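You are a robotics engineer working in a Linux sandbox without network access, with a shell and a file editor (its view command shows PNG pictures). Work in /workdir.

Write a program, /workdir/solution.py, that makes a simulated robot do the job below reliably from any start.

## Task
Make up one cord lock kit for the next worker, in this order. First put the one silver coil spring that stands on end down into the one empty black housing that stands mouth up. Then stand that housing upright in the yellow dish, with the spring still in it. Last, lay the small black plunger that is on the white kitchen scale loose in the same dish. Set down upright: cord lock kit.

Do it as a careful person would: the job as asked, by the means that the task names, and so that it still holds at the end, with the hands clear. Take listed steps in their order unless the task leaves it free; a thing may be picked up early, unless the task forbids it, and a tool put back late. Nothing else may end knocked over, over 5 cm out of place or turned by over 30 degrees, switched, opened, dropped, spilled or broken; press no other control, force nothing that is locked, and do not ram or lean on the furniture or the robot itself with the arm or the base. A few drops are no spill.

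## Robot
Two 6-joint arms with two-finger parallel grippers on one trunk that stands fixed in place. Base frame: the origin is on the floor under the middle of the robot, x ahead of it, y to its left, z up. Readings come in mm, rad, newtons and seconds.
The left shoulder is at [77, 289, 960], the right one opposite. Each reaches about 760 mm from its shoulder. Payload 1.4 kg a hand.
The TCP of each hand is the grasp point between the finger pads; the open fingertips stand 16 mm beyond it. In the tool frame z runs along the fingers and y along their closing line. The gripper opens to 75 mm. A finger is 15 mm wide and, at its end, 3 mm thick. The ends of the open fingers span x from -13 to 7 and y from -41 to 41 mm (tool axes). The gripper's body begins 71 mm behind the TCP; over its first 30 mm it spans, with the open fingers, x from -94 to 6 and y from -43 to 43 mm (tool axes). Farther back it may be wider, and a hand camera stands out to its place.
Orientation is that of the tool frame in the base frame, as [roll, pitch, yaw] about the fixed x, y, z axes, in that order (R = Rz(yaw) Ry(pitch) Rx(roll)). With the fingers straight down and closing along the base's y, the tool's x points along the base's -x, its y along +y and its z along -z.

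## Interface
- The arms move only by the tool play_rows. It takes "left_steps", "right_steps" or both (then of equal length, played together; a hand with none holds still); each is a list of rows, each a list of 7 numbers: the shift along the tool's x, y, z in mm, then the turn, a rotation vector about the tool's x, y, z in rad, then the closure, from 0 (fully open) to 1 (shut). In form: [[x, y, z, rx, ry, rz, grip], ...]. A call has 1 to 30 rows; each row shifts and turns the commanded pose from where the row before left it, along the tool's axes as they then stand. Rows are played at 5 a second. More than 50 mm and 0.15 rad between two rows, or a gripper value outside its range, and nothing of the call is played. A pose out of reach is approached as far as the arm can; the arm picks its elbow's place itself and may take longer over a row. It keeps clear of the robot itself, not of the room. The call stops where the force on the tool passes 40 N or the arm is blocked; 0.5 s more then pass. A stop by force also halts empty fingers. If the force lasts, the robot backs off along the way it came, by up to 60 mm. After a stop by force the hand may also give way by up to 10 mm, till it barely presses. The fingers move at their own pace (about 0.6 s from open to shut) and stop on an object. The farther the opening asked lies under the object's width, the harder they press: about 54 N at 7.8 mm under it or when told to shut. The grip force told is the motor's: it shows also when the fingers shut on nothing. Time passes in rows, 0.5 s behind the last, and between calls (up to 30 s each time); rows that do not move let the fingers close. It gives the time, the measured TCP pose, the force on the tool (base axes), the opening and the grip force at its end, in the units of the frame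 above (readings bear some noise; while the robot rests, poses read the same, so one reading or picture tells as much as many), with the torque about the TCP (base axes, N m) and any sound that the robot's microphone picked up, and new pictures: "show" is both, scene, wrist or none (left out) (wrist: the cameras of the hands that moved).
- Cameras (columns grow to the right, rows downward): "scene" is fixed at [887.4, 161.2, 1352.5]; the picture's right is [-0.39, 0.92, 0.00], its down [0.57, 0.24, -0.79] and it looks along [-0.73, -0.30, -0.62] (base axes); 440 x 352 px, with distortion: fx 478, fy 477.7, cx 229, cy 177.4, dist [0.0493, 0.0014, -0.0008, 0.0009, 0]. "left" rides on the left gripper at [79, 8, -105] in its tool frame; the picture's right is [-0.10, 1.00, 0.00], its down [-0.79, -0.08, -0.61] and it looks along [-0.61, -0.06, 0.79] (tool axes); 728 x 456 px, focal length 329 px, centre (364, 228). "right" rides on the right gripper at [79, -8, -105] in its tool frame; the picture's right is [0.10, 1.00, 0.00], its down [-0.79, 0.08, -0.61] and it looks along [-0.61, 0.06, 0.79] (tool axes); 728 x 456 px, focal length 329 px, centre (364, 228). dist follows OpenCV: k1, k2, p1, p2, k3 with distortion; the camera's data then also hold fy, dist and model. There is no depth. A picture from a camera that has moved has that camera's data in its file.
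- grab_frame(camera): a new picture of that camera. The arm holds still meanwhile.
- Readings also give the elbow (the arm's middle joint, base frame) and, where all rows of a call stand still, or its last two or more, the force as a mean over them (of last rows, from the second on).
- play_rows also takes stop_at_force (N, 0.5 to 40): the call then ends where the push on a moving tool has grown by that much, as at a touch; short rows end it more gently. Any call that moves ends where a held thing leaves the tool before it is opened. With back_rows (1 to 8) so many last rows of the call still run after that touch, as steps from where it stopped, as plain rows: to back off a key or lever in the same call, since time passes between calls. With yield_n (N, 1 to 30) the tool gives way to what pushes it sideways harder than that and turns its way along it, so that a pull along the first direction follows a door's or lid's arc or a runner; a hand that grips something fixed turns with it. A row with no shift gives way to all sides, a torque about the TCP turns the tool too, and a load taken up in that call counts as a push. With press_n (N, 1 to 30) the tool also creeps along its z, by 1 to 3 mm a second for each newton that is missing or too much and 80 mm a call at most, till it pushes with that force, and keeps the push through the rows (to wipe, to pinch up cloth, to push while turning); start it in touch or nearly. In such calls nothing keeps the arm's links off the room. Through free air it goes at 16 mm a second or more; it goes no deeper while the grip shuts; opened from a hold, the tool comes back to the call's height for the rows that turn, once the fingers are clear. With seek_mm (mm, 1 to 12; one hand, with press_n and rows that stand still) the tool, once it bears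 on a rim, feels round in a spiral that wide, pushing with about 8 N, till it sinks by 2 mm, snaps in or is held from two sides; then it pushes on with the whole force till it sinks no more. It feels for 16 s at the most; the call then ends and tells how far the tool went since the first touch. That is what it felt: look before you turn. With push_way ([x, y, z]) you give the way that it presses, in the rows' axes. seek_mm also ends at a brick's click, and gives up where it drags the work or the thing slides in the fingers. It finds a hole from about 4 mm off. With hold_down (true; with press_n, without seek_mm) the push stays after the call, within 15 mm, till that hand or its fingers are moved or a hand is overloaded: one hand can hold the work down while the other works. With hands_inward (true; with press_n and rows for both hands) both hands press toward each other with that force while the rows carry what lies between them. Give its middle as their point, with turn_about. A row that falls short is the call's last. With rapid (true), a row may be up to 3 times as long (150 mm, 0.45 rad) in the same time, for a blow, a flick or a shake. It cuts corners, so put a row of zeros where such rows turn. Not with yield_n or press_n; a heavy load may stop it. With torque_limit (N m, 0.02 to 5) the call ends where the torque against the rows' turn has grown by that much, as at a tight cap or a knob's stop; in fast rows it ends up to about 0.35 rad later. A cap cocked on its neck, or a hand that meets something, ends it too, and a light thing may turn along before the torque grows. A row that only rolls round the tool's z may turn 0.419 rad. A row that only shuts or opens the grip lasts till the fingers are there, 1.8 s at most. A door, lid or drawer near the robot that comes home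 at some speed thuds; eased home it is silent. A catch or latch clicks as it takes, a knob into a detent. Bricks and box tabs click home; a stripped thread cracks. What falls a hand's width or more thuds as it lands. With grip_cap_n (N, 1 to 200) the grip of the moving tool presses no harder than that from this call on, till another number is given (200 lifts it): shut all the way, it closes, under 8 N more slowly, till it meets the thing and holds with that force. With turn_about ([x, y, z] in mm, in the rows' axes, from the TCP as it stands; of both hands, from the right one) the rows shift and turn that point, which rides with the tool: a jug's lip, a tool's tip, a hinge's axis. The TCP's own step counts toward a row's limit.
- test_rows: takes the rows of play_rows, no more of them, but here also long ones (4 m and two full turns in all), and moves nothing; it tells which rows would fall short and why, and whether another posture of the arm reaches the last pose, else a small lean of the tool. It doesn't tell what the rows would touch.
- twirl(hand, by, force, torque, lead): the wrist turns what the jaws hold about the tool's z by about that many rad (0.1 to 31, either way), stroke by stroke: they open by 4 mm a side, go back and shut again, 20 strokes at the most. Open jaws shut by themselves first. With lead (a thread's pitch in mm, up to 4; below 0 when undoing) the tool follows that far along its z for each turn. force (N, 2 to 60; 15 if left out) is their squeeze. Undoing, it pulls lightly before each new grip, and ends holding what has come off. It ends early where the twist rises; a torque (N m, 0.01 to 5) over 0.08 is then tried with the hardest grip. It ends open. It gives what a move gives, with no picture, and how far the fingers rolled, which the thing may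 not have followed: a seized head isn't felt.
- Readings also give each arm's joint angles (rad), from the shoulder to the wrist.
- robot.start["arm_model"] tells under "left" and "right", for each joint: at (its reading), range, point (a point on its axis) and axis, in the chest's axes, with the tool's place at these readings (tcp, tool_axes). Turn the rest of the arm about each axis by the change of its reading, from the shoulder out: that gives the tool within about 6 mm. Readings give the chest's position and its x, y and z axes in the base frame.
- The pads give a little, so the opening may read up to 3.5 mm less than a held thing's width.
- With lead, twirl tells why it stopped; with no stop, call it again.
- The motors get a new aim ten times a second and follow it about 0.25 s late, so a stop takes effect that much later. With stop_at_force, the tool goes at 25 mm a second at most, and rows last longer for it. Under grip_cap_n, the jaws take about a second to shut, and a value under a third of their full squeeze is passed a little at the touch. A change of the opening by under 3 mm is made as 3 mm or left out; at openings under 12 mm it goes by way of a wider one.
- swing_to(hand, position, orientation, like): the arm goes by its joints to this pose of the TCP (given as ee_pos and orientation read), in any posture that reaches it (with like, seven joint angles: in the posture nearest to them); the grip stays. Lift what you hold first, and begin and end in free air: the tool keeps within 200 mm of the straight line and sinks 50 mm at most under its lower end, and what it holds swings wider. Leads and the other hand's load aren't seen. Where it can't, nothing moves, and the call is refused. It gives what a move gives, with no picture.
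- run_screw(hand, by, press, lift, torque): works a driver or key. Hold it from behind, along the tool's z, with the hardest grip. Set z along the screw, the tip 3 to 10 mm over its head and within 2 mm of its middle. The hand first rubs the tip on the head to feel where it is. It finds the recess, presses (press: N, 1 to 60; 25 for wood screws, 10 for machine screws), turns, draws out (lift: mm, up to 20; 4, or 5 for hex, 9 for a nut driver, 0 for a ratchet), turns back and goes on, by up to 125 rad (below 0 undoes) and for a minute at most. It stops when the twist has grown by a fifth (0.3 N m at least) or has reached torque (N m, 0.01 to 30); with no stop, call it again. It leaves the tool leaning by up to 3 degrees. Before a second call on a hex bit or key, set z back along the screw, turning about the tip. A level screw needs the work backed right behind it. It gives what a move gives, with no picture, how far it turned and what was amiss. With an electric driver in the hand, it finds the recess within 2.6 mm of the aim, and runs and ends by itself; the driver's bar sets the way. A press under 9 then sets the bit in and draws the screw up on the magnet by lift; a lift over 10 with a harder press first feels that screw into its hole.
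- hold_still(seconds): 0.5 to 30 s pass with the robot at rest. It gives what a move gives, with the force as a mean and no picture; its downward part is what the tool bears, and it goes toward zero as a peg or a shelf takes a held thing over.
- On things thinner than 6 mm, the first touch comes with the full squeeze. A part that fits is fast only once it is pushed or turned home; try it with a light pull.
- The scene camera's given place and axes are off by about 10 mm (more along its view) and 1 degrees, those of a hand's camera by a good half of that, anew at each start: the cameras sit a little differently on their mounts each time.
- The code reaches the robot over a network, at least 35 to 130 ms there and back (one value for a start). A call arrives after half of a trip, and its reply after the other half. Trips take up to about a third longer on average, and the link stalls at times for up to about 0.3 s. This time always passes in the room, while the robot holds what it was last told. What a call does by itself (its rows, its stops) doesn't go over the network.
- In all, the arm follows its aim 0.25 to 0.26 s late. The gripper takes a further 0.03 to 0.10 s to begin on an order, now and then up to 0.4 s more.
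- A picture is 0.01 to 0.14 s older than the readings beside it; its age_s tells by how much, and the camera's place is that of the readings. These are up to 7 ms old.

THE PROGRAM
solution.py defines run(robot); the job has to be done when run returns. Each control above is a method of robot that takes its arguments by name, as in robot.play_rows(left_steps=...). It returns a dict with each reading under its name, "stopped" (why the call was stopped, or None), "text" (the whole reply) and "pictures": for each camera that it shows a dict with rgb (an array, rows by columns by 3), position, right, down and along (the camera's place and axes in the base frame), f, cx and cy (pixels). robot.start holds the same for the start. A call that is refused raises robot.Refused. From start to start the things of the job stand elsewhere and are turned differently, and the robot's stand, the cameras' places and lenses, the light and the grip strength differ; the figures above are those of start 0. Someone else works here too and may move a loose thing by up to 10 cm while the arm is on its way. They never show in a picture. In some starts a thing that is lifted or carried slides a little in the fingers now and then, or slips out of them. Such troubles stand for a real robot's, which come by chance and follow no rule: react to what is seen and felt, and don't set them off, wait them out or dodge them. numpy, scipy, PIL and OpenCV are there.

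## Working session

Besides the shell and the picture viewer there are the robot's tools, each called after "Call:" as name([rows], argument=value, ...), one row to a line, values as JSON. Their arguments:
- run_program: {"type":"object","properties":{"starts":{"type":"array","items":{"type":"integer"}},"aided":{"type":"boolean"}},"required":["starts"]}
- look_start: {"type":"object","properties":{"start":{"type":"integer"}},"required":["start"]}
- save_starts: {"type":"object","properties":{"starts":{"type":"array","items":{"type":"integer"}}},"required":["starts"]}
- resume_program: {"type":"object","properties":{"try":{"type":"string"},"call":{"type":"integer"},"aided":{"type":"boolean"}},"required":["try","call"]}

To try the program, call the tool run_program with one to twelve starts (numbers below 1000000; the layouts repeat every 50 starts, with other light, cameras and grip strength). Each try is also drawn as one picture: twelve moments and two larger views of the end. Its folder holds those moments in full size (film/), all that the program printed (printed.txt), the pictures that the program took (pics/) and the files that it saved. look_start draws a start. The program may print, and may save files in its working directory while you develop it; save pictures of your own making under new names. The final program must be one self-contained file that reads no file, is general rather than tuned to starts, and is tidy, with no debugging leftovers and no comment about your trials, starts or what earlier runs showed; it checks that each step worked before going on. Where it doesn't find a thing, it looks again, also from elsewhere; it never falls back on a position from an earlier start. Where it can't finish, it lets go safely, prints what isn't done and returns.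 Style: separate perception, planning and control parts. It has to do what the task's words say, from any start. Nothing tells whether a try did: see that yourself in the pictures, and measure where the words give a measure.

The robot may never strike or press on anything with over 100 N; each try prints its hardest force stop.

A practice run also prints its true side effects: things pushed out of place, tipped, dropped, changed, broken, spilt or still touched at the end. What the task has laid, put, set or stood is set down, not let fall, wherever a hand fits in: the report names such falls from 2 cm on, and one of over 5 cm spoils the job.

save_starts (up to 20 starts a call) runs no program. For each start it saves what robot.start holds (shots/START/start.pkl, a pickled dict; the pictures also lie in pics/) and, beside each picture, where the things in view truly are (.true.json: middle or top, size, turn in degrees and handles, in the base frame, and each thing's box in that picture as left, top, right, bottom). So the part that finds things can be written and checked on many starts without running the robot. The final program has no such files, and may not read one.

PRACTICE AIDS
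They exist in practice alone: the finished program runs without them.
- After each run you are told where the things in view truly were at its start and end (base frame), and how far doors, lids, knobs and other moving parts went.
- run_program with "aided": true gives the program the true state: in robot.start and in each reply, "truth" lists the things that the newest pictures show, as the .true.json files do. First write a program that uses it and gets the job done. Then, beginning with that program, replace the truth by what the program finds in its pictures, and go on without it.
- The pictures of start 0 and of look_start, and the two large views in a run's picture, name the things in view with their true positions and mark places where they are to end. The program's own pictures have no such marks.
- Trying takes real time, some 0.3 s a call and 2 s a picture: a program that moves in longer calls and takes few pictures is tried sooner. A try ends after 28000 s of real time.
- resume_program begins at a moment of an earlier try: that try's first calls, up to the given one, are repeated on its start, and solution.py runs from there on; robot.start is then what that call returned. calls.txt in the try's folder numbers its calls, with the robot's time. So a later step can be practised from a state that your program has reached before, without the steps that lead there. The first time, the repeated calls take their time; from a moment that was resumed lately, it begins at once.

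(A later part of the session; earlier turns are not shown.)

Call:
run_program(starts=[0,18], aided=true)

```text
start 0: the program ran to its end; ended at 97 s after 85 calls; force stops 0; side effects: spring is still touched; picture: runs/008_start0/film.png
truly, at the start (base frame, mm): coil spring middle [368.0, -2.0, 758.0], turned -159.0 degrees; housing pocket top [412.0, -138.0, 752.0], turned 159.0 degrees; cord lock housing with spring middle [412.0, -138.0, 762.0], turned 159.0 degrees; yellow dish top [511.0, -135.0, 757.0], turned -19.0 degrees; cord lock plunger middle [416.0, 92.0, 771.0], turned 90.0 degrees; kitchen scale middle [450.0, 122.0, 759.0], turned 90.0 degrees; kitchen scale tare button middle [536.0, 177.0, 769.0], slid to -0.0 (shut 0.0, open 2.0); yellow parts dish middle [511.0, -135.0, 769.0], turned -19.0 degrees; green drinking bottle middle [650.0, 272.0, 849.0], turned 90.0 degrees; hand brush middle [750.0, -168.0, 789.0], turned 180.0 degrees
truly, at the end (base frame, mm): coil spring middle [410.0, -139.0, 774.0], turned 132.0 degrees; housing pocket top [412.0, -139.0, 753.0], turned 158.0 degrees; cord lock housing with spring middle [412.0, -139.0, 762.0], turned 158.0 degrees; yellow dish top [511.0, -135.0, 757.0], turned -19.0 degrees; cord lock plunger middle [416.0, 92.0, 771.0], turned 90.0 degrees; yellow parts dish middle [511.0, -135.0, 769.0], turned -19.0 degrees; kitchen scale middle [450.0, 122.0, 759.0], turned 90.0 degrees; hand brush middle [750.0, -168.0, 789.0], turned 180.0 degrees; kitchen scale tare button middle [536.0, 177.0, 769.0], slid to -0.0 (shut 0.0, open 2.0); green drinking bottle middle [650.0, 272.0, 849.0], turned 90.0 degrees
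truly, parts that move: kitchen scale tare button slides from 0 (shut) to 2 (open) mm: -0 at the start, -0 to -0 on the way, -0 at the end
Traceback (most recent call last):
  File "solution.py", line 1348, in run
    _main(_Rec(robot))
    ~~~~~^^^^^^^^^^^^^
  File "solution.py", line 1316, in run
    job.spring_into_housing()
    ~~~~~~~~~~~~~~~~~~~~~~~^^
  File "solution.py", line 1233, in spring_into_housing
    along, across, height = self.aim_spring(arm, foot, axes)
                            ~~~~~~~~~~~~~~~^^^^^^^^^^^^^^^^^
  File "solution.py", line 1256, in aim_spring
    dbg("  mouth", None if edges is None else (edges.place - world.place(housing), len(edges.points), edges.share), "held", None if held is None else held.place - foot, view.dbg)  #DBG
                                                                                                                                                                         ^^^^^^^^
AttributeError: 'HandView' object has no attribute 'dbg'

start 18: the program ran to its end; ended at 66 s after 46 calls; force stops 0; side effects: spring is still touched; picture: runs/008_start18/film.png
truly, at the start (base frame, mm): coil spring middle [368.0, -137.0, 758.0], turned 21.0 degrees; housing pocket top [385.0, -39.0, 752.0], turned -98.0 degrees; cord lock housing with spring middle [385.0, -39.0, 762.0], turned -98.0 degrees; yellow dish top [576.0, -37.0, 757.0], turned 8.0 degrees; cord lock plunger middle [366.0, 127.0, 771.0], turned 90.0 degrees; kitchen scale middle [400.0, 157.0, 759.0], turned 90.0 degrees; kitchen scale tare button middle [486.0, 212.0, 769.0], slid to -0.0 (shut 0.0, open 2.0); bottle cap middle [600.0, 307.0, 940.0], turned 90.0 degrees; yellow parts dish middle [576.0, -37.0, 769.0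], turned 8.0 degrees; green drinking bottle middle [600.0, 307.0, 849.0], turned 90.0 degrees; hand brush middle [700.0, -133.0, 789.0], turned 180.0 degrees
truly, at the end (base frame, mm): coil spring middle [273.0, -384.0, 971.0], turned -20.0 degrees; housing pocket top [385.0, -39.0, 752.0], turned -98.0 degrees; cord lock housing with spring middle [385.0, -39.0, 762.0], turned -98.0 degrees; yellow dish top [576.0, -37.0, 757.0], turned 8.0 degrees; cord lock plunger middle [366.0, 127.0, 771.0], turned 90.0 degrees; bottle cap middle [600.0, 307.0, 940.0], turned 90.0 degrees; kitchen scale middle [400.0, 157.0, 759.0], turned 90.0 degrees; kitchen scale tare button middle [486.0, 212.0, 769.0], slid to -0.0 (shut 0.0, open 2.0); green drinking bottle middle [600.0, 307.0, 849.0], turned 90.0 degrees; cord lock housing middle [615.0, 477.0, 756.0], turned 79.0 degrees; cord lock plunger middle [606.0, 505.0, 753.0], turned 119.0 degrees; cord lock plunger middle [608.0, 526.0, 755.0], turned 146.0 degrees; cord lock plunger middle [624.0, 501.0, 759.0], turned -11.0 degrees; cord lock plunger middle [630.0, 459.0, 753.0], turned 169.0 degrees; cord lock plunger middle [624.0, 501.0, 753.0], turned -74.0 degrees; cord lock housing middle [640.0, 440.0, 756.0], turned 119.0 degrees
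truly, parts that move: kitchen scale tare button slides from 0 (shut) to 2 (open) mm: -0 at the start, -0 to -0 on the way, -0 at the end
Not done: the spring is not in the hand
```

```bash
cd /workdir && ls && wc -l src/*.py dev_tail.py && cat src/a_geom.py src/b_see.py
```

```text
build.py
cal0.pkl
cal26.pkl
cal8.pkl
calfit.py
calfit2.py
calfit3.py
crops.py
d1.py
d2.py
d3.py
d4.py
d5.py
dev_tail.py
exp_base.py
fingers.pkl
fingfit.py
fingfit2.py
kin.py
lib.py
lin.pkl
mont.py
pics
rect.py
replay.py
runs
scalefit.py
shots
solution.py
src
start0
summ.py
t1.py
t2.py
t3.py
t4.py
t5.py
t6.py
t7.py
t8.py
t9.py
tab.py
  108 src/a_geom.py
  195 src/b2_things.py
  316 src/b_see.py
  142 src/c_world.py
  164 src/d_plan.py
  122 src/e_arm.py
  274 src/f_job.py
   31 dev_tail.py
 1352 total
import cv2
import numpy as np
from scipy.ndimage import map_coordinates
from scipy.spatial.transform import Rotation

UP = np.array([0.0, 0.0, 1.0])
HANDS = ("right", "left")


def unit(v):
    return v / np.linalg.norm(v, axis=-1, keepdims=True)


def turn(rotvec):
    return cv2.Rodrigues(np.asarray(rotvec, float))[0]


def rotvec(R):
    return Rotation.from_matrix(R).as_rotvec()


def wrap(angle, period=2 * np.pi):
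    return (angle + period / 2) % period - period / 2


def heading(yaw):
    return np.array([np.cos(yaw), np.sin(yaw), 0.0])


def tool_axes(yaw, pitch=0.0):
    """Fingers down, leaning forward by pitch toward the heading yaw; they close level."""
    return turn(yaw * UP) @ turn([0, -pitch, 0]) @ np.diag([-1.0, 1.0, -1.0])


class Kinematics:
    """The six moving joints of one arm."""

    JOINTS = [0, 1, 3, 4, 5, 6]
    LINK_KG = (0.0, 1.4, 1.0, 0.45, 0.4, 0.7)

    def __init__(self, start, hand):
        model = start["arm_model"][hand]
        self.at, self.range, self.point, axis = (
            np.array(model[key], float)[self.JOINTS] for key in ("at", "range", "point", "axis"))
        self.axis = unit(axis)
        self.tcp = np.array(model["tcp"], float)
        self.axes = Rotation.from_matrix(np.array(model["tool_axes"]).T).as_matrix()
        self.chest = np.array(start["chest position"], float)
        self.shoulder = self.chest + self.point[0]

    def chain(self, q):
        """The tool's pose, and each joint's axis and place."""
        R, t, axes, points = np.eye(3), self.chest, [], []
        for axis, point, change in zip(self.axis, self.point, q - self.at):
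            axes.append(R @ axis)
            points.append(R @ point + t)
            R = R @ turn(axis * change)
            t = points[-1] - R @ point
        return R @ self.tcp + t, R @ self.axes, np.array(axes), np.array(points)

    def forward(self, q):
        return self.chain(q)[:2]

    def jacobian(self, q):
        p, _, axes, points = self.chain(q)
        return np.vstack([np.cross(axes, p - points).T, axes.T])

    def gravity(self, q):
        """Rough torque of the arm's own weight at each joint, in N m."""
        p, _, axes, points = self.chain(q)
        middles = (points + np.vstack([points[1:], p])) / 2
        weights = -9.81e-3 * np.array(self.LINK_KG)[:, None] * UP
        return np.array([axes[j] @ np.cross(middles[j:] - points[j], weights[j:]).sum(0)
                         for j in range(6)])

    def inverse(self, p, R, q, margin=0.0, bend=0.0):
        """Joints nearest to the pose within the limits, and by how many mm they miss it."""
        low, high = self.range[:, 0] + margin, self.range[:, 1] - margin
        low[2] = STRAIGHT_ELBOW + bend
        weight = np.array([1, 1, 1, 150, 150, 150.0])
        q = np.clip(q, low, high)
        for _ in range(60):
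            here, axes = self.forward(q)
            miss = np.r_[p - here, rotvec(R @ axes.T)] * weight
            J = self.jacobian(q) * weight[:, None]
            push = J.T @ miss
            J[:, ((q <= low) & (push < 0)) | ((q >= high) & (push > 0))] = 0
            step = np.linalg.solve(J.T @ J + 4 * np.eye(6), J.T @ miss)
            if np.abs(step).max() < 1e-6:
                break
            q = np.clip(q + step * min(1, 0.3 / np.abs(step).max()), low, high)
        return q, np.linalg.norm(miss)

    def bearing(self, p):
        """The heading from the shoulder to a point."""
        return np.arctan2(p[1] - self.shoulder[1], p[0] - self.shoulder[0])

    def distance(self, p):
        return np.hypot(p[0] - self.shoulder[0], p[1] - self.shoulder[1])

    def posture(self, p, R, margin=0.1, bend=0.45):
        """Joints for the pose with room to spare, or None."""
        first = self.at[0] + self.axis[0, 2] * wrap(self.bearing(p) - self.bearing(self.chest + self.point[2]))
        q, miss = self.inverse(p, R, np.array([first, 0.6, 1.4, 0.8, 1.57, 0.0]), margin, bend)
        return q if miss < 0.2 else None


STRAIGHT_ELBOW = 0.24


# ---------------------------------------------------------------- perception: shapes

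def ring(radius, z, count=32):
    angles = np.arange(count) * 2 * np.pi / count
    return np.c_[radius * np.cos(angles), radius * np.sin(angles), np.full(count, float(z))]


def plate(length, width, z, corner=0.0):
    """The edge of a level rectangle, its length along x, with round corners."""
    arc = ring(1.0, 0.0, 24) @ turn([0, 0, np.pi / 24]).T
    return arc * corner + np.sign(arc) * [length / 2 - corner, width / 2 - corner, 0] + z * UP


SCALE_SIZE, SCALE_TOP, SCALE_KEY = (220.0, 170.0), 18.0, (86.0, 55.0)
DISH_RADIUS, DISH_RIM, DISH_FLOOR = 60.0, 37.0, 7.0
SPRING_WIDTH, SPRING_LENGTH = 6.0, 17.0
HOUSING_WIDTH, HOUSING_TOP, MOUTH_SIZE, RIM_SIZE = 12.0, 24.0, (11.0, 7.0), (14.5, 10.2)
PLUNGER_LENGTH, PLUNGER_WIDTH, PLUNGER_HEIGHT = 16.0, 11.0, 6.0
TIP = 16.0

SHAPES = {
    "scale": np.vstack([plate(*SCALE_SIZE, z, 20.0) for z in (17.6, 12.3)]),
    "dish": np.vstack([ring(59.2, 36.0), ring(50.0, 14.0), ring(36.0, 0.0)]),
    "spring": np.vstack([ring(SPRING_WIDTH / 2, z, 16) for z in (0.3, SPRING_LENGTH - 0.3)]),
    "housing": plate(*MOUTH_SIZE, HOUSING_TOP),
    "plunger": np.vstack([plate(PLUNGER_LENGTH, PLUNGER_WIDTH, z, 1.0) for z in (0.2, PLUNGER_HEIGHT - 0.2)]
                         + [[[PLUNGER_LENGTH / 2 + 3, y, z] for y in (-1.5, 1.5) for z in (1.5, 4.5)]]),
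}
# One finger in the tool frame; y counts outward from its pad.
FINGER_END = np.array([[6.0, 0.15, 16], [6.0, 2.83, 16], [-4.9, 0.15, 16],
                       [6.3, 6.2, -4], [6.3, 0.15, -4], [-22.4, 0.15, -4]])
FINGER_ROOT = np.array([[6.0, 31, -68], [6.0, 27, -45], [6.0, 0, -68], [-52.0, 0, -68]])


def finger(points, side, opening):
    return (points + [0, opening / 2, 0]) * [1, side, 1]


# ---------------------------------------------------------------- perception: pictures

class Camera:
    def __init__(self, p, R, f, centre):
        self.p, self.R, self.f, self.centre = p, R, f, centre

    def project(self, X):
        c = (X - self.p) @ self.R
        return self.centre + self.f * c[..., :2] / np.maximum(c[..., 2:], 1e-3)

    def ray(self, uv):
        xy = (np.asarray(uv) - self.centre) / self.f
        return unit(np.concatenate([xy, np.ones_like(xy[..., :1])], -1) @ self.R.T)

    def on_level(self, uv, z):
        ray = self.ray(uv)
        return self.p + ray * (z - self.p[2]) / np.minimum(ray[..., 2:], -1e-3)

    def pixels_per_mm(self, X):
        return self.f / max((X - self.p) @ self.R[:, 2], 1e-3)

    def slope(self, X, normals):
        """How far each point's image moves along its normal per mm that the point moves."""
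        c = (X - self.p) @ self.R
        along = -(normals * c[:, :2]).sum(1) / c[:, 2]
        return (np.c_[normals, along] * self.f / c[:, 2:]) @ self.R.T


def sample(image, uv, outside=np.nan):
    """Image values at pixel coordinates, in which the first pixel's middle is (0.5, 0.5)."""
    return map_coordinates(image, [uv[..., 1] - 0.5, uv[..., 0] - 0.5], np.float32, order=1, cval=outside)


def blur(image, sigma):
    return cv2.GaussianBlur(image, (0, 0), sigma)


def disc(radius):
    size = 2 * int(round(radius)) + 1
    return cv2.getStructuringElement(cv2.MORPH_ELLIPSE, (size, size))


def fill_hull(mask, uv, value=1):
    hull = cv2.convexHull(np.clip(uv, -2000, 2000).astype(np.float32))
    cv2.fillConvexPoly(mask, np.round((hull - 0.5) * 16).astype(np.int32), value, shift=4)


def outline(camera, points, count):
    """Points spread along the outline of a convex body, and its outward normals in the picture."""
    corners = points[cv2.convexHull(camera.project(points).astype(np.float32), returnPoints=False)[:, 0]]
    following = np.roll(corners, -1, 0)
    sides = camera.project(following) - camera.project(corners)
    lengths = np.linalg.norm(sides, axis=1)
    ends = np.cumsum(lengths)
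    places = (np.arange(count) + 0.5) * ends[-1] / count
    k = np.searchsorted(ends, places)
    back = ((ends[k] - places) / lengths[k])[:, None]
    return following[k] + (corners[k] - following[k]) * back, unit(sides[k] @ [[0, -1], [1, 0]])


def snap(image, uv, normals, reach):
    """Where the image falls outward by the largest share near each point, and the size of that fall."""
    steps = np.arange(-reach - 2, reach + 2.01, 0.25)
    lines = uv[:, None] + normals[:, None] * steps[:, None]
    across = (normals @ [[0, 1], [-1, 0]])[:, None] * 0.7
    profile = sum(sample(image, lines + k * across) for k in (-1, 0, 1)) / 3
    fall = np.nan_to_num(profile[:, :-4] - profile[:, 4:])
    steps = steps[2:-2]
    share = fall / (np.nan_to_num(profile[:, 2:-2]) + 15) * (np.abs(steps) <= reach)
    near = np.abs(steps - steps[share.argmax(1)][:, None]) <= 1.0
    peak = (fall * near).argmax(1)
    height = fall[np.arange(len(uv)), peak]
    weight = (np.abs(steps - steps[peak][:, None]) <= 1.25) * (np.clip(fall - 0.4 * height[:, None], 0, None) + 1e-9)
    return uv + normals * ((weight @ steps) / weight.sum(1))[:, None], height * np.isfinite(profile).all(1)


class Edges:
    """Points of a body's outline (in its own frame), and where a picture shows them."""

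    def __init__(self, points, seen, normals, share, place, axes):
        self.points, self.seen, self.normals = points, seen, normals
        self.share, self.place, self.axes = share, place, axes

    @property
    def yaw(self):
        return np.arctan2(self.axes[1, 0], self.axes[0, 0])


def trace(camera, image, clear, shape, place, axes, freedom, reaches, contrast, count=48, keep=None):
    """Move a convex shape until its outline lies on the image's edges; it is brighter inside.

    freedom is the expected shift (mm) and turn (rad) along the camera's world axes.
    """
    freedom, moved, swell = np.r_[freedom, 0.7], np.zeros(7), 0.0
    for reach in reaches:
        world, normals = outline(camera, place + shape @ axes.T, count)
        points = (world - place) @ axes
        wanted = np.ones(count, bool) if keep is None else keep(points)
        seen, fall = snap(image, camera.project(world) + swell * normals, normals, reach)
        wanted &= sample(clear, camera.project(world), 0) > 0.5
        good = wanted & (fall > contrast) & (sample(clear, seen, 0) > 0.5)
        if good.sum() < 6:
            return None
        points, seen, normals = points[good], seen[good], normals[good]
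        for _ in range(4):
            world = place + points @ axes.T
            error = ((camera.project(world) - seen) * normals).sum(1) + swell
            slope = camera.slope(world, normals)
            J = np.c_[slope, np.cross(world - place, slope), np.ones(len(slope))] * freedom
            weight = 1 / (1 + (error / (0.25 * reach)) ** 2) / (0.3 * reach) ** 2
            step = -np.linalg.solve(J.T @ (J * weight[:, None]) + np.eye(7), J.T @ (weight * error) + moved)
            moved += step
            step *= freedom
            place, axes, swell = place + step[:3], turn(step[3:6]) @ axes, swell + step[6]
    good = np.abs(error) < 1.0
    if good.sum() < 6:
        return None
    return Edges(points[good], seen[good], normals[good], good.sum() / wanted.sum(), place, axes)


class View:
    """One picture with its camera, and the part of it that the gripper leaves clear."""

    def __init__(self, picture):
        self.rgb = np.asarray(picture["rgb"], np.float32)
        self.f, self.centre = picture["f"], np.array([picture["cx"], picture["cy"]], float)
        if picture.get("dist") is not None:
            lens = np.array([[self.f, 0, self.centre[0]], [0, picture["fy"], self.centre[1]], [0, 0, 1]])
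            self.rgb = cv2.undistort(self.rgb, lens, np.array(picture["dist"], float))
        axes = np.array([picture["right"], picture["down"], picture["along"]], float).T
        self.camera = Camera(np.array(picture["position"], float), Rotation.from_matrix(axes).as_matrix(),
                             self.f, self.centre)
        self.grey = self.rgb.mean(2)
        self.clear = np.ones_like(self.grey)

    def yellowness(self):
        red, green, blue = cv2.split(blur(self.rgb, 0.6))
        return (np.minimum(red, green) - blue - 0.6 * np.abs(red - green)) / (red + 40)

    def plan(self, middle, half, step):
        """A square grid on the level of middle, its rows along x, and the grid's pixels."""
        ticks = np.arange(-half, half + step / 2, step)
        grid = middle + np.stack(np.meshgrid(ticks, ticks, [0.0], indexing="ij"), -1)[:, :, 0]
        return grid, self.camera.project(grid)

    def shows(self, X, margin=0):
        """Whether a point and margin pixels around it are in the picture and clear of the gripper."""
        around = self.camera.project(X) + margin * ring(1.0, 0, 8)[:, :2]
        return bool((sample(self.clear, around, 0) > 0.5).all())


class HandView(View):
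    """A picture of a hand's camera, with the arm's state and what was found in it."""

    def __init__(self, picture, hand, opening):
        super().__init__(picture)
        self.hand, self.opening = hand, opening
        self.joints = self.torque = self.tool = self.tool_camera = None
        self.play = np.zeros(6)
        self.sightings, self.finger_edges = [], []

    def mask_gripper(self, margin):
        mask = np.zeros(self.grey.shape, np.uint8)
        for side in (-1, 1):
            for part in (FINGER_END, np.vstack([FINGER_END[3:], FINGER_ROOT])):
                fill_hull(mask, self.tool_camera.project(finger(part, side, self.opening)))
        mask[int(self.tool_camera.project(FINGER_ROOT[2])[1]) - 8:] = 1
        self.clear = 1 - cv2.dilate(mask, disc(margin)).astype(np.float32)


def inside_plate(size, corner, yaw, half, step):
    """For each cell of a plan grid, its depth in mm inside a turned rounded rectangle."""
    ticks = np.arange(-half, half + step / 2, step)
    cells = np.stack(np.meshgrid(ticks, ticks, indexing="ij"), -1) @ turn(yaw * UP)[:2, :2]
    beyond = np.abs(cells) - np.array(size) / 2 + corner
    return corner - np.linalg.norm(np.maximum(beyond, 0), axis=-1) - np.minimum(beyond.max(-1), 0)


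# ---------------------------------------------------------------- perception: the things

SLIDE = (20, 20, 1e-6, 1e-6, 1e-6, 1e-6)
SLIDE_AND_TURN = (20, 20, 1e-6, 1e-6, 1e-6, 0.3)
LOOSE = (30, 30, 15, 0.06, 0.06, 0.15)


def find_fingers(view, within):
    """The outlines of the fingers' ends where they stand against something white."""
    camera, found = view.tool_camera, []
    ground = cv2.dilate(view.grey, disc(6))
    lit = (ground > 0.6 * np.percentile(view.grey, 97)).astype(np.float32)
    shade = view.grey / (ground + 1)
    white = np.where(lit > 0, shade, 0.3).astype(np.float32)
    for side in (-1, 1):
        shape = finger(FINGER_END, side, view.opening)
        column, row = camera.project(shape[0]).astype(int)
        mask = np.zeros(white.shape, np.uint8)
        fill_hull(mask, camera.project(shape))
        part = np.s_[row - 6:row + 20, column - 20:column + 21]
        inner, outer = mask[part], (cv2.dilate(mask, disc(4)) - mask)[part]
        scores = cv2.matchTemplate(white[row - 6 - within:row + 20 + within, column - 20 - within:column + 21 + within],
                                   (outer / outer.sum() - inner / inner.sum()).astype(np.float32), cv2.TM_CCORR)
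        _, score, _, best = cv2.minMaxLoc(scores)
        if score < 0.35:
            continue
        shift = camera.R[:, :2] @ (np.array(best) - within) / camera.pixels_per_mm(shape[0])
        edges = trace(camera, 400 - 100 * shade, cv2.erode(lit, disc(2)), shape, shift, np.eye(3),
                      (3, 3, 3, 0.01, 0.01, 0.01), (3, 2, 2), 12, 140, lambda points: points[:, 2] > 2)
        if edges is not None and edges.share > 0.85 and len(edges.points) >= 35:
            found.append(edges)
    return found


def locate_scale(view, table, guess=None):
    """Roughly where a white rounded rectangle of the scale's size lies: its place and yaw."""
    middle, half, yaws = np.array([500.0, 0.0]), 500, np.arange(0, np.pi, np.pi / 36)
    if guess is not None:
        middle, half, yaws = guess[:2], 260, [guess[2]]
    grid, uv = view.plan(np.r_[middle, table + SCALE_TOP], half, 5)
    known = sample(view.clear, uv, 0) > 0.5
    values = sample(view.rgb.min(2), uv, 0)
    if known.sum() < 500:
        return None
    level = (np.percentile(values[known], 20) + np.percentile(values[known], 98)) / 2
    signs = (np.where(values > level, 1, -1) * known).astype(np.float32)
    best = (0.3, None)
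    for yaw in yaws:
        depth = inside_plate(SCALE_SIZE, 20, yaw, 170, 5)
        inner, outer = (cv2.filter2D(signs, -1, (part / part.sum()).astype(np.float32), borderType=cv2.BORDER_CONSTANT)
                        for part in (depth > 0, (depth <= 0) & (depth > -25)))
        score = inner - np.maximum(outer + 0.6, 0)
        k = np.unravel_index(score.argmax(), score.shape)
        if score[k] > best[0]:
            best = (score[k], np.r_[grid[k][:2], yaw])
    return best[1]


def along_scale_side(points):
    return (np.abs(points[:, :2]) < np.array(SCALE_SIZE) / 2 - 25).any(1)


def trace_scale(view, table, pose):
    """The scale's outline, from a rough place and yaw."""
    white = view.rgb.min(2)
    place, axes = np.r_[pose[:2], table], turn(pose[2] * UP)
    unmarked = cv2.morphologyEx(white, cv2.MORPH_CLOSE, disc(8))
    for image, reaches, keep in ((unmarked, (24, 16, 10, 8), None), (white, (8, 6, 3, 2, 2), along_scale_side)):
        edges = trace(view.camera, image, view.clear, SHAPES["scale"], place, axes, LOOSE, reaches, 8, 170, keep)
        if edges is None:
            return None
        place, axes = edges.place, edges.axes
    return edges if edges.share > 0.88 and len(edges.points) >= 40 else None


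def find_scale(view, table, pose):
    edges = trace_scale(view, table, pose)
    if edges is None:
        pose = locate_scale(view, table, pose)
        edges = None if pose is None else trace_scale(view, table, pose)
    return edges


def find_dish(view, table):
    """The yellow blob that has the outline of the dish."""
    yellow = view.yellowness()
    mask = cv2.morphologyEx(((yellow > 0.2) & (view.clear > 0.5)).astype(np.uint8), cv2.MORPH_OPEN, disc(2))
    count, labels, stats, middles = cv2.connectedComponentsWithStats(mask)
    for k in 1 + np.argsort(-stats[1:, cv2.CC_STAT_AREA])[:3]:
        place = view.camera.on_level(middles[k], table + 25) - 25 * UP
        size = DISH_RADIUS * view.camera.pixels_per_mm(place)
        if stats[k, cv2.CC_STAT_AREA] < 0.3 * size ** 2 or size < 15:
            continue
        edges = trace(view.camera, 100 + 100 * np.clip(yellow, -0.05, 0.3), view.clear, SHAPES["dish"], place,
                      np.eye(3), (30, 30, 4, 0.01, 0.01, 1e-6), (0.5 * size, 0.3 * size, 8, 4, 3, 3), 4, 80)
        if edges is not None and edges.share > 0.6 and len(edges.points) >= 30:
            return edges
    return None
```

```bash
cd /workdir && cat src/b2_things.py src/c_world.py
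```

```text
def spots(view, table, bright):
    """Places of small bright or dark things that stand alone on the table, likeliest first."""
    step, height = 2.0, SPRING_LENGTH / 2 if bright else HOUSING_TOP * 0.7
    grid, uv = view.plan(np.array([450.0, 0.0, table + height]), 450, step)
    known = (sample(view.clear, uv, 0) > 0.5) & ((grid - view.camera.p) @ view.camera.R[:, 2] > 30)
    sharpness = view.camera.f / np.linalg.norm(grid - view.camera.p, axis=-1) ** 2 * (view.camera.p[2] - table)
    known &= sharpness > 0.25
    values = np.log(sample(blur(view.rgb.min(2) if bright else view.rgb.max(2), 0.6), uv, 0) + 8)
    ground = cv2.medianBlur((45 * values).astype(np.uint8), 31).astype(np.float32) / 45
    excess = (values - ground) * known
    strength = blur(excess if bright else -excess, (2.0 if bright else 3.5) / step)
    peaks = (strength == cv2.dilate(strength, disc(15 / step))) & (strength > 0.12) & known
    found = []
    for k in zip(*np.nonzero(peaks)):
        place = grid[k] - height * UP
        score = strength[k] * loneliness(view, place, SPRING_LENGTH if bright else HOUSING_TOP, 9 if bright else 20)
        if score > 0.05:
            found.append((score, place))
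    return sorted(found, key=lambda spot: -spot[0])


def loneliness(view, place, height, radius):
    """From 0 to 1, how evenly bare the table is all round an upright thing."""
    body = place + np.vstack([ring(radius, 0, 16), ring(radius, height, 16)])
    points, normals = outline(view.camera, body, 32)
    gaps = np.array([2.0, 5.0, 8.0])[:, None, None] * max(view.camera.pixels_per_mm(place), 0.7)
    around = view.camera.project(points) + gaps * normals
    known = (sample(view.clear, around, 0) > 0.5)
    if known.mean() < 0.6:
        return 0.0
    colours = np.log(np.stack([sample(view.rgb[..., c], around, 0)[known] for c in range(3)], -1) + 8)
    spread = np.percentile(np.abs(colours - np.median(colours, 0)).max(1), 62)
    return float(np.clip((0.3 - spread) / 0.17, 0, 1) * (np.median(colours) < np.log(175)))


def window(middle, half, zoom=4):
    """The pixel coordinates of a finely sampled square of the picture."""
    ticks = np.arange(-half, half, 1 / zoom)
    return middle + np.stack(np.meshgrid(ticks, ticks), -1)


def nearest_blob(mask, uv, middle, bridge):
    """The pixels of the blob nearest to middle; gaps up to bridge samples wide don't split it."""
    if not mask.any():
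        return None
    _, labels = cv2.connectedComponents(cv2.dilate(mask.astype(np.uint8), disc(bridge / 2)))
    labels = labels * mask
    areas = np.bincount(labels.ravel())
    areas[0] = 0
    distance = np.where(areas[labels] > 0.3 * areas.max(), np.linalg.norm(uv - middle, axis=-1), np.inf)
    return uv[labels == labels.flat[distance.argmin()]]


def enclose(camera, pixels, shape, place, axes, freedom, clear=None, halo=0.0):
    """Move a convex shape until it just encloses the pixels: by how many mm it misses, and its outline."""
    normals = ring(1.0, 0, 24)[:, :2]
    seen = pixels[(pixels @ normals.T).argmax(0)]
    if clear is not None:
        free = sample(clear, seen + 1.5 * normals, 0) > 0.5
        if free.sum() < 18:
            return np.inf, None
        normals, seen = normals[free], seen[free]
    freedom, moved = np.r_[freedom, 0.7], np.zeros(7)
    swell = halo
    for _ in range(8):
        points = shape[(camera.project(place + shape @ axes.T) @ normals.T).argmax(0)]
        world = place + points @ axes.T
        error = ((camera.project(world) - seen) * normals).sum(1) + swell
        slope = camera.slope(world, normals)
        J = np.c_[slope, np.cross(world - place, slope), np.ones(len(slope))] * freedom
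        step = -np.linalg.solve(J.T @ J + np.eye(7), J.T @ error + moved)
        moved += step
        step *= freedom
        place, axes, swell = place + step[:3], turn(step[3:6]) @ axes, swell + step[6]
    miss = np.sqrt(np.mean(error ** 2) + 0.25 * (swell - halo) ** 2) / camera.pixels_per_mm(place)
    return miss, Edges(points, seen, normals, 1.0, place, axes)


def bright_pixels(view, middle, half, pixels_per_mm):
    uv = window(middle, half)
    values = sample(view.rgb.min(2), uv, 0)
    ground, top = np.median(values), np.percentile(values, 99)
    if top < 1.5 * ground + 15:
        return None
    return nearest_blob(values > ground + 0.4 * (top - ground), uv, middle, 4 * 2.5 * pixels_per_mm)


def find_spring(view, place):
    """The outline of a spring that stands near a place."""
    camera, middle = view.camera, place + SPRING_LENGTH / 2 * UP
    size = camera.pixels_per_mm(middle)
    pixels = bright_pixels(view, camera.project(middle), 20 * size, size)
    if pixels is None:
        return None
    place = camera.on_level(pixels.mean(0), middle[2]) - SPRING_LENGTH / 2 * UP
    miss, edges = enclose(camera, pixels, SHAPES["spring"], place, np.eye(3), SLIDE, view.clear)
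    view.dbg = miss
    return edges if miss < 0.6 + 0.5 / size else None


def find_housing(view, place):
    """The edge of the black mouth in the lighter rim of a housing that stands near a place."""
    step, within = 0.4, 14
    grid, uv = view.plan(place + HOUSING_TOP * UP, within + 10, step)
    values = np.log(sample(blur(view.grey, 0.5), uv, 60) + 10)
    allowed = (np.linalg.norm((grid - place)[..., :2], axis=-1) <= within) & (sample(view.clear, uv, 0) > 0.5)
    cells = np.stack(np.meshgrid(*[np.arange(-10, 10.1, step)] * 2, indexing="ij"), -1)
    best = (0.12, None, None)
    for angle in np.arange(0, np.pi, np.pi / 18):
        local = cells @ turn(angle * UP)[:2, :2]
        beyond = np.abs(local) - np.array(MOUTH_SIZE) / 2
        out, sides = beyond.max(-1), []
        for axis in (0, 1):
            for sign in (-1, 1):
                side = (beyond.argmax(-1) == axis) & (sign * local[..., axis] > 0)
                rim, inside = side & (out > 0.1) & (out < 1.6), side & (out < -0.1) & (out > -1.6)
                sides.append(cv2.filter2D(values, -1, (rim / rim.sum() - inside / inside.sum()).astype(np.float32)))
        sides = np.sort(sides, 0)
        score = (sides[0] + sides[1] + 0.3 * sides[2]) / 2.3 * allowed
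        k = np.unravel_index(score.argmax(), score.shape)
        if score[k] > best[0]:
            best = (score[k], grid[k] - HOUSING_TOP * UP, angle)
    view.dbg = best[0]
    return None if best[1] is None else trace_mouth(view, best[1], best[2], view.clear)


def trace_mouth(view, place, yaw, clear):
    reach = max(1.0, 0.7 * view.camera.pixels_per_mm(place))
    edges = trace(view.camera, 1000 - view.grey, clear, SHAPES["housing"], place, turn(yaw * UP),
                  SLIDE_AND_TURN, (reach, reach, 1.0), 3, 44, along_mouth_side)
    return edges if edges is not None and edges.share > 0.7 else None


def along_mouth_side(points):
    return (np.abs(points[:, :2]) < np.array(MOUTH_SIZE) / 2 - 1).any(1)


def find_upright(view, name, place, within):
    """The spring or the housing: at a place, or else at a likely spot within some mm of it."""
    find = find_spring if name == "spring" else find_housing
    edges = find(view, place) if view.shows(place + 15 * UP) else None
    if edges is None and within:
        near = [spot for _, spot in spots(view, place[2], name == "spring") if np.linalg.norm(spot - place) < within]
        edges = next(filter(None, (find(view, spot) for spot in near[:4])), None)
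    return edges


def find_plunger(view, table, scale):
    """The dark blob on the scale that has the plunger's outline; scale is that one's place and yaw."""
    camera, white = view.camera, view.rgb.min(2)
    middle, axes = np.r_[scale[:2], table + SCALE_TOP], turn(scale[2] * UP)
    pan = np.zeros(white.shape, np.uint8)
    fill_hull(pan, camera.project(middle + plate(SCALE_SIZE[0] - 8, SCALE_SIZE[1] - 8, 0, 20) @ axes.T))
    if not pan.any():
        return None
    dark = ((white < 0.55 * np.percentile(white[pan > 0], 70)) & (view.clear > 0.5)).astype(np.uint8)
    count, labels, stats, middles = cv2.connectedComponentsWithStats(cv2.morphologyEx(dark, cv2.MORPH_CLOSE, disc(1)))
    best = (1.0, None)
    for k in range(1, count):
        place = camera.on_level(middles[k], middle[2] + PLUNGER_HEIGHT / 2)
        area = stats[k, cv2.CC_STAT_AREA] / camera.pixels_per_mm(place) ** 2
        from_key = np.linalg.norm(np.abs((place - middle) @ axes)[:2] - SCALE_KEY)
        if 40 < area < 450 and from_key > 20 and pan[labels == k].mean() > 0.7:
            best = min(best, outline_plunger(view, place - PLUNGER_HEIGHT / 2 * UP), key=lambda fit: fit[0])
    view.dbg = best[0]
    return best[1]


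def outline_plunger(view, place):
    """By how many mm a plunger lying near a place misses the sharp edges there, and its outline."""
    camera = view.camera
    middle, size = camera.project(place + PLUNGER_HEIGHT / 2 * UP), camera.pixels_per_mm(place)
    uv = window(middle, 16 * size)
    smooth = blur(view.grey, 0.7)
    steepness = sample(np.hypot(cv2.Sobel(smooth, -1, 1, 0), cv2.Sobel(smooth, -1, 0, 1)) * view.clear, uv, 0)
    pixels = nearest_blob(steepness > 0.5 * np.percentile(steepness, 99.5), uv, middle, 8 * size)
    if pixels is None:
        return np.inf, None
    fits = (enclose(camera, pixels, SHAPES["plunger"], place, turn(yaw * UP), (20, 20, 1e-6, 1e-6, 1e-6, 1.0),
                    view.clear, 1.2) for yaw in np.arange(8) * np.pi / 4)
    return min(fits, key=lambda fit: fit[0])


def find_held_spring(view, place, axes):
    """The outline of the spring between the fingers; its foot's place and axes are in the tool frame."""
    camera, middle = view.tool_camera, place + axes[:, 2] * SPRING_LENGTH / 2
    size = camera.pixels_per_mm(middle)
    pixels = bright_pixels(view, camera.project(middle), 16 * size, size)
    if pixels is None:
        return None
    miss, edges = enclose(camera, pixels, SHAPES["spring"], place, axes, (0.7, 3, 2, 0.02, 0.08, 1e-6))
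    view.dbg = miss
    return edges if miss < 0.8 else None


# ---------------------------------------------------------------- perception: calibration

class Thing:
    """A thing for as long as it stays in one place; level is its foot's height over the table."""

    def __init__(self, name, place, yaw=0.0, level=0.0):
        self.name, self.pose, self.level = name, np.array([place[0], place[1], yaw]), level
        self.seen = 0


class World:
    """Fits the arms' errors and the things' places to all pictures together.

    An arm's errors are its joints' offsets, their sag under load, the shift and turn of the
    camera on its mount and how far bright things bleed in its pictures. Each picture also
    has the play that the joints had at that moment.
    """

    OFFSET, SAG, SHIFT, SPIN, BLEED = slice(0, 6), slice(6, 12), slice(12, 15), slice(15, 18), 18
    ARM_SPREAD = np.r_[[0.03] * 6, [1e-6, 0.002, 0.004, 0.02, 0.02, 1e-6], [5.0] * 3, [0.008] * 3, 0.5]
    PLAY_SPREAD = np.array([0.0025, 0.001, 0.001, 0.0015, 0.002, 0.002])
    TABLE, TABLE_SPREAD = 750.0, 3.0
    PIXEL_SPREAD = {"scale": 0.25, "dish": 1.0, "spring": 0.35, "housing": 0.2, "plunger": 1.5}

    def __init__(self, start):
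        self.kinematics = {hand: Kinematics(start, hand) for hand in HANDS}
        self.errors = {hand: np.zeros(19) for hand in HANDS}
        self.mounts = {}
        for hand, kinematics in self.kinematics.items():
            p, R = kinematics.forward(kinematics.at)
            camera = View(start["pictures"][hand]).camera
            self.mounts[hand] = R.T @ (camera.p - p), R.T @ camera.R
        self.table = self.TABLE
        self.views, self.things = [], {}

    def view(self, hand, reply):
        """The view that a reply holds, placed by the calibration so far."""
        view, kinematics = HandView(reply["pictures"][hand], hand, reply[hand + "_width"]), self.kinematics[hand]
        R = view.camera.R @ self.mounts[hand][1].T
        read = np.array(reply[hand + "_joint angles"])[Kinematics.JOINTS]
        view.joints = kinematics.inverse(view.camera.p - R @ self.mounts[hand][0], R, read, -0.1, -0.1)[0]
        view.torque = kinematics.gravity(view.joints)
        self.place_view(view)
        view.mask_gripper(5 if any(v.finger_edges for v in self.views if v.hand == hand) else 20)
        return view

    def joint_errors(self, hand, torque):
        return self.errors[hand][self.OFFSET] + self.errors[hand][self.SAG] * torque

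    def place_view(self, view):
        errors, (shift, axes) = self.errors[view.hand], self.mounts[view.hand]
        q = view.joints + self.joint_errors(view.hand, view.torque) + view.play
        p, R, joint_axes, joint_points = self.kinematics[view.hand].chain(q)
        shift, axes = shift + errors[self.SHIFT], turn(errors[self.SPIN]) @ axes
        view.tool = p, R
        view.tool_camera = Camera(shift, axes, view.f, view.centre)
        view.camera = Camera(p + R @ shift, R @ axes, view.f, view.centre)
        return joint_axes, joint_points

    def place(self, thing):
        return np.r_[thing.pose[:2], self.table + thing.level]

    def note(self, view, name, edges, tolerance, level=0.0):
        """Take in a sighting. One farther than tolerance from the last place starts a new place."""
        thing = self.things.get(name)
        if (thing is None or not thing.seen or np.linalg.norm(edges.place[:2] - thing.pose[:2]) > tolerance
                or name not in ("spring", "dish") and abs(wrap(edges.yaw - thing.pose[2], np.pi)) > 0.25):
            thing = self.things[name] = Thing(name, edges.place, edges.yaw, level)
        if name in ("spring", "dish"):
            edges.points = edges.points @ turn(edges.yaw * UP).T
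            thing.pose[2] = 0.0
        elif abs(wrap(edges.yaw - thing.pose[2])) > np.pi / 2:
            edges.points = edges.points * [-1, -1, 1]
        thing.seen += 1
        view.sightings.append((thing, edges))

    def equations(self, view, columns, size):
        """The view's weighted pixel errors, and their slopes by the unknowns and by its play."""
        joint_axes, joint_points = self.place_view(view)
        arm, bleed = columns[view.hand], self.errors[view.hand][self.BLEED]
        errors, slopes = [], []
        for thing, edges in [(None, edges) for edges in view.finger_edges] + view.sightings:
            J = np.zeros((len(edges.points), size + 6))
            own = J[:, arm:arm + 19]
            if thing is None:
                camera, R, X, spread = view.tool_camera, np.eye(3), edges.points, 0.15
            else:
                camera, R, spread = view.camera, view.tool[1], self.PIXEL_SPREAD[thing.name]
                arms = edges.points @ turn(thing.pose[2] * UP).T
                X = self.place(thing) + arms
            error = ((camera.project(X) - edges.seen) * edges.normals).sum(1)
            slope = camera.slope(X, edges.normals)
            own[:, self.SHIFT] = -slope @ R
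            own[:, self.SPIN] = -np.cross(X - camera.p, slope) @ R
            if thing is not None:
                by_joint = -np.einsum("njk,nk->nj", np.cross(joint_axes, X[:, None] - joint_points), slope)
                own[:, self.OFFSET], own[:, self.SAG], J[:, size:] = by_joint, by_joint * view.torque, by_joint
                J[:, 0] = slope[:, 2]
                J[:, columns[thing]:columns[thing] + 2] = slope[:, :2]
                if thing.name not in ("spring", "dish"):
                    J[:, columns[thing] + 2] = np.cross(arms, slope)[:, 2]
            if thing is None or thing.name == "scale":
                own[:, self.BLEED] = -1 if thing is None else 1
                error = error + bleed * own[:, self.BLEED]
            else:
                error, J = error - error.mean(), J - J.mean(0)
            weight = 1 / (spread * np.sqrt(len(error) / 4)) / np.sqrt(1 + np.mean(error ** 2) / (4 * spread + 1) ** 2)
            errors.append(error * weight)
            slopes.append(J * weight)
        return np.concatenate(errors), np.vstack(slopes)

    def adjust(self, view, rounds=3):
        """Add a view and fit everything anew."""
        if view.sightings or view.finger_edges:
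            self.views.append(view)
        things = list({thing: None for v in self.views for thing, _ in v.sightings})
        columns = {hand: 1 + 19 * k for k, hand in enumerate(HANDS)}
        columns.update({thing: 39 + 3 * k for k, thing in enumerate(things)})
        size = 39 + 3 * len(things)
        firmness = 1 / np.r_[self.TABLE_SPREAD, self.ARM_SPREAD, self.ARM_SPREAD, [1e3, 1e3, 3] * len(things)] ** 2
        for _ in range(rounds):
            now = np.r_[self.table - self.TABLE, *self.errors.values(), np.zeros(size - 39)]
            H, g, plays = np.diag(firmness), firmness * now, []
            for v in self.views:
                error, J = self.equations(v, columns, size)
                shared, own = J[:, :size], J[:, size:]
                inverse = np.linalg.inv(own.T @ own + np.diag(self.PLAY_SPREAD ** -2))
                link, pull = shared.T @ own, own.T @ error + v.play / self.PLAY_SPREAD ** 2
                H += shared.T @ shared - link @ inverse @ link.T
                g += shared.T @ error - link @ inverse @ pull
                plays.append((inverse, link, pull))
            step = -np.linalg.solve(H, g)
            self.table += step[0]
            for hand in HANDS:
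                self.errors[hand] += step[columns[hand]:columns[hand] + 19]
            for thing in things:
                thing.pose += step[columns[thing]:columns[thing] + 3]
            for v, (inverse, link, pull) in zip(self.views, plays):
                v.play -= inverse @ (pull + link.T @ step)
        self.place_view(view)
```

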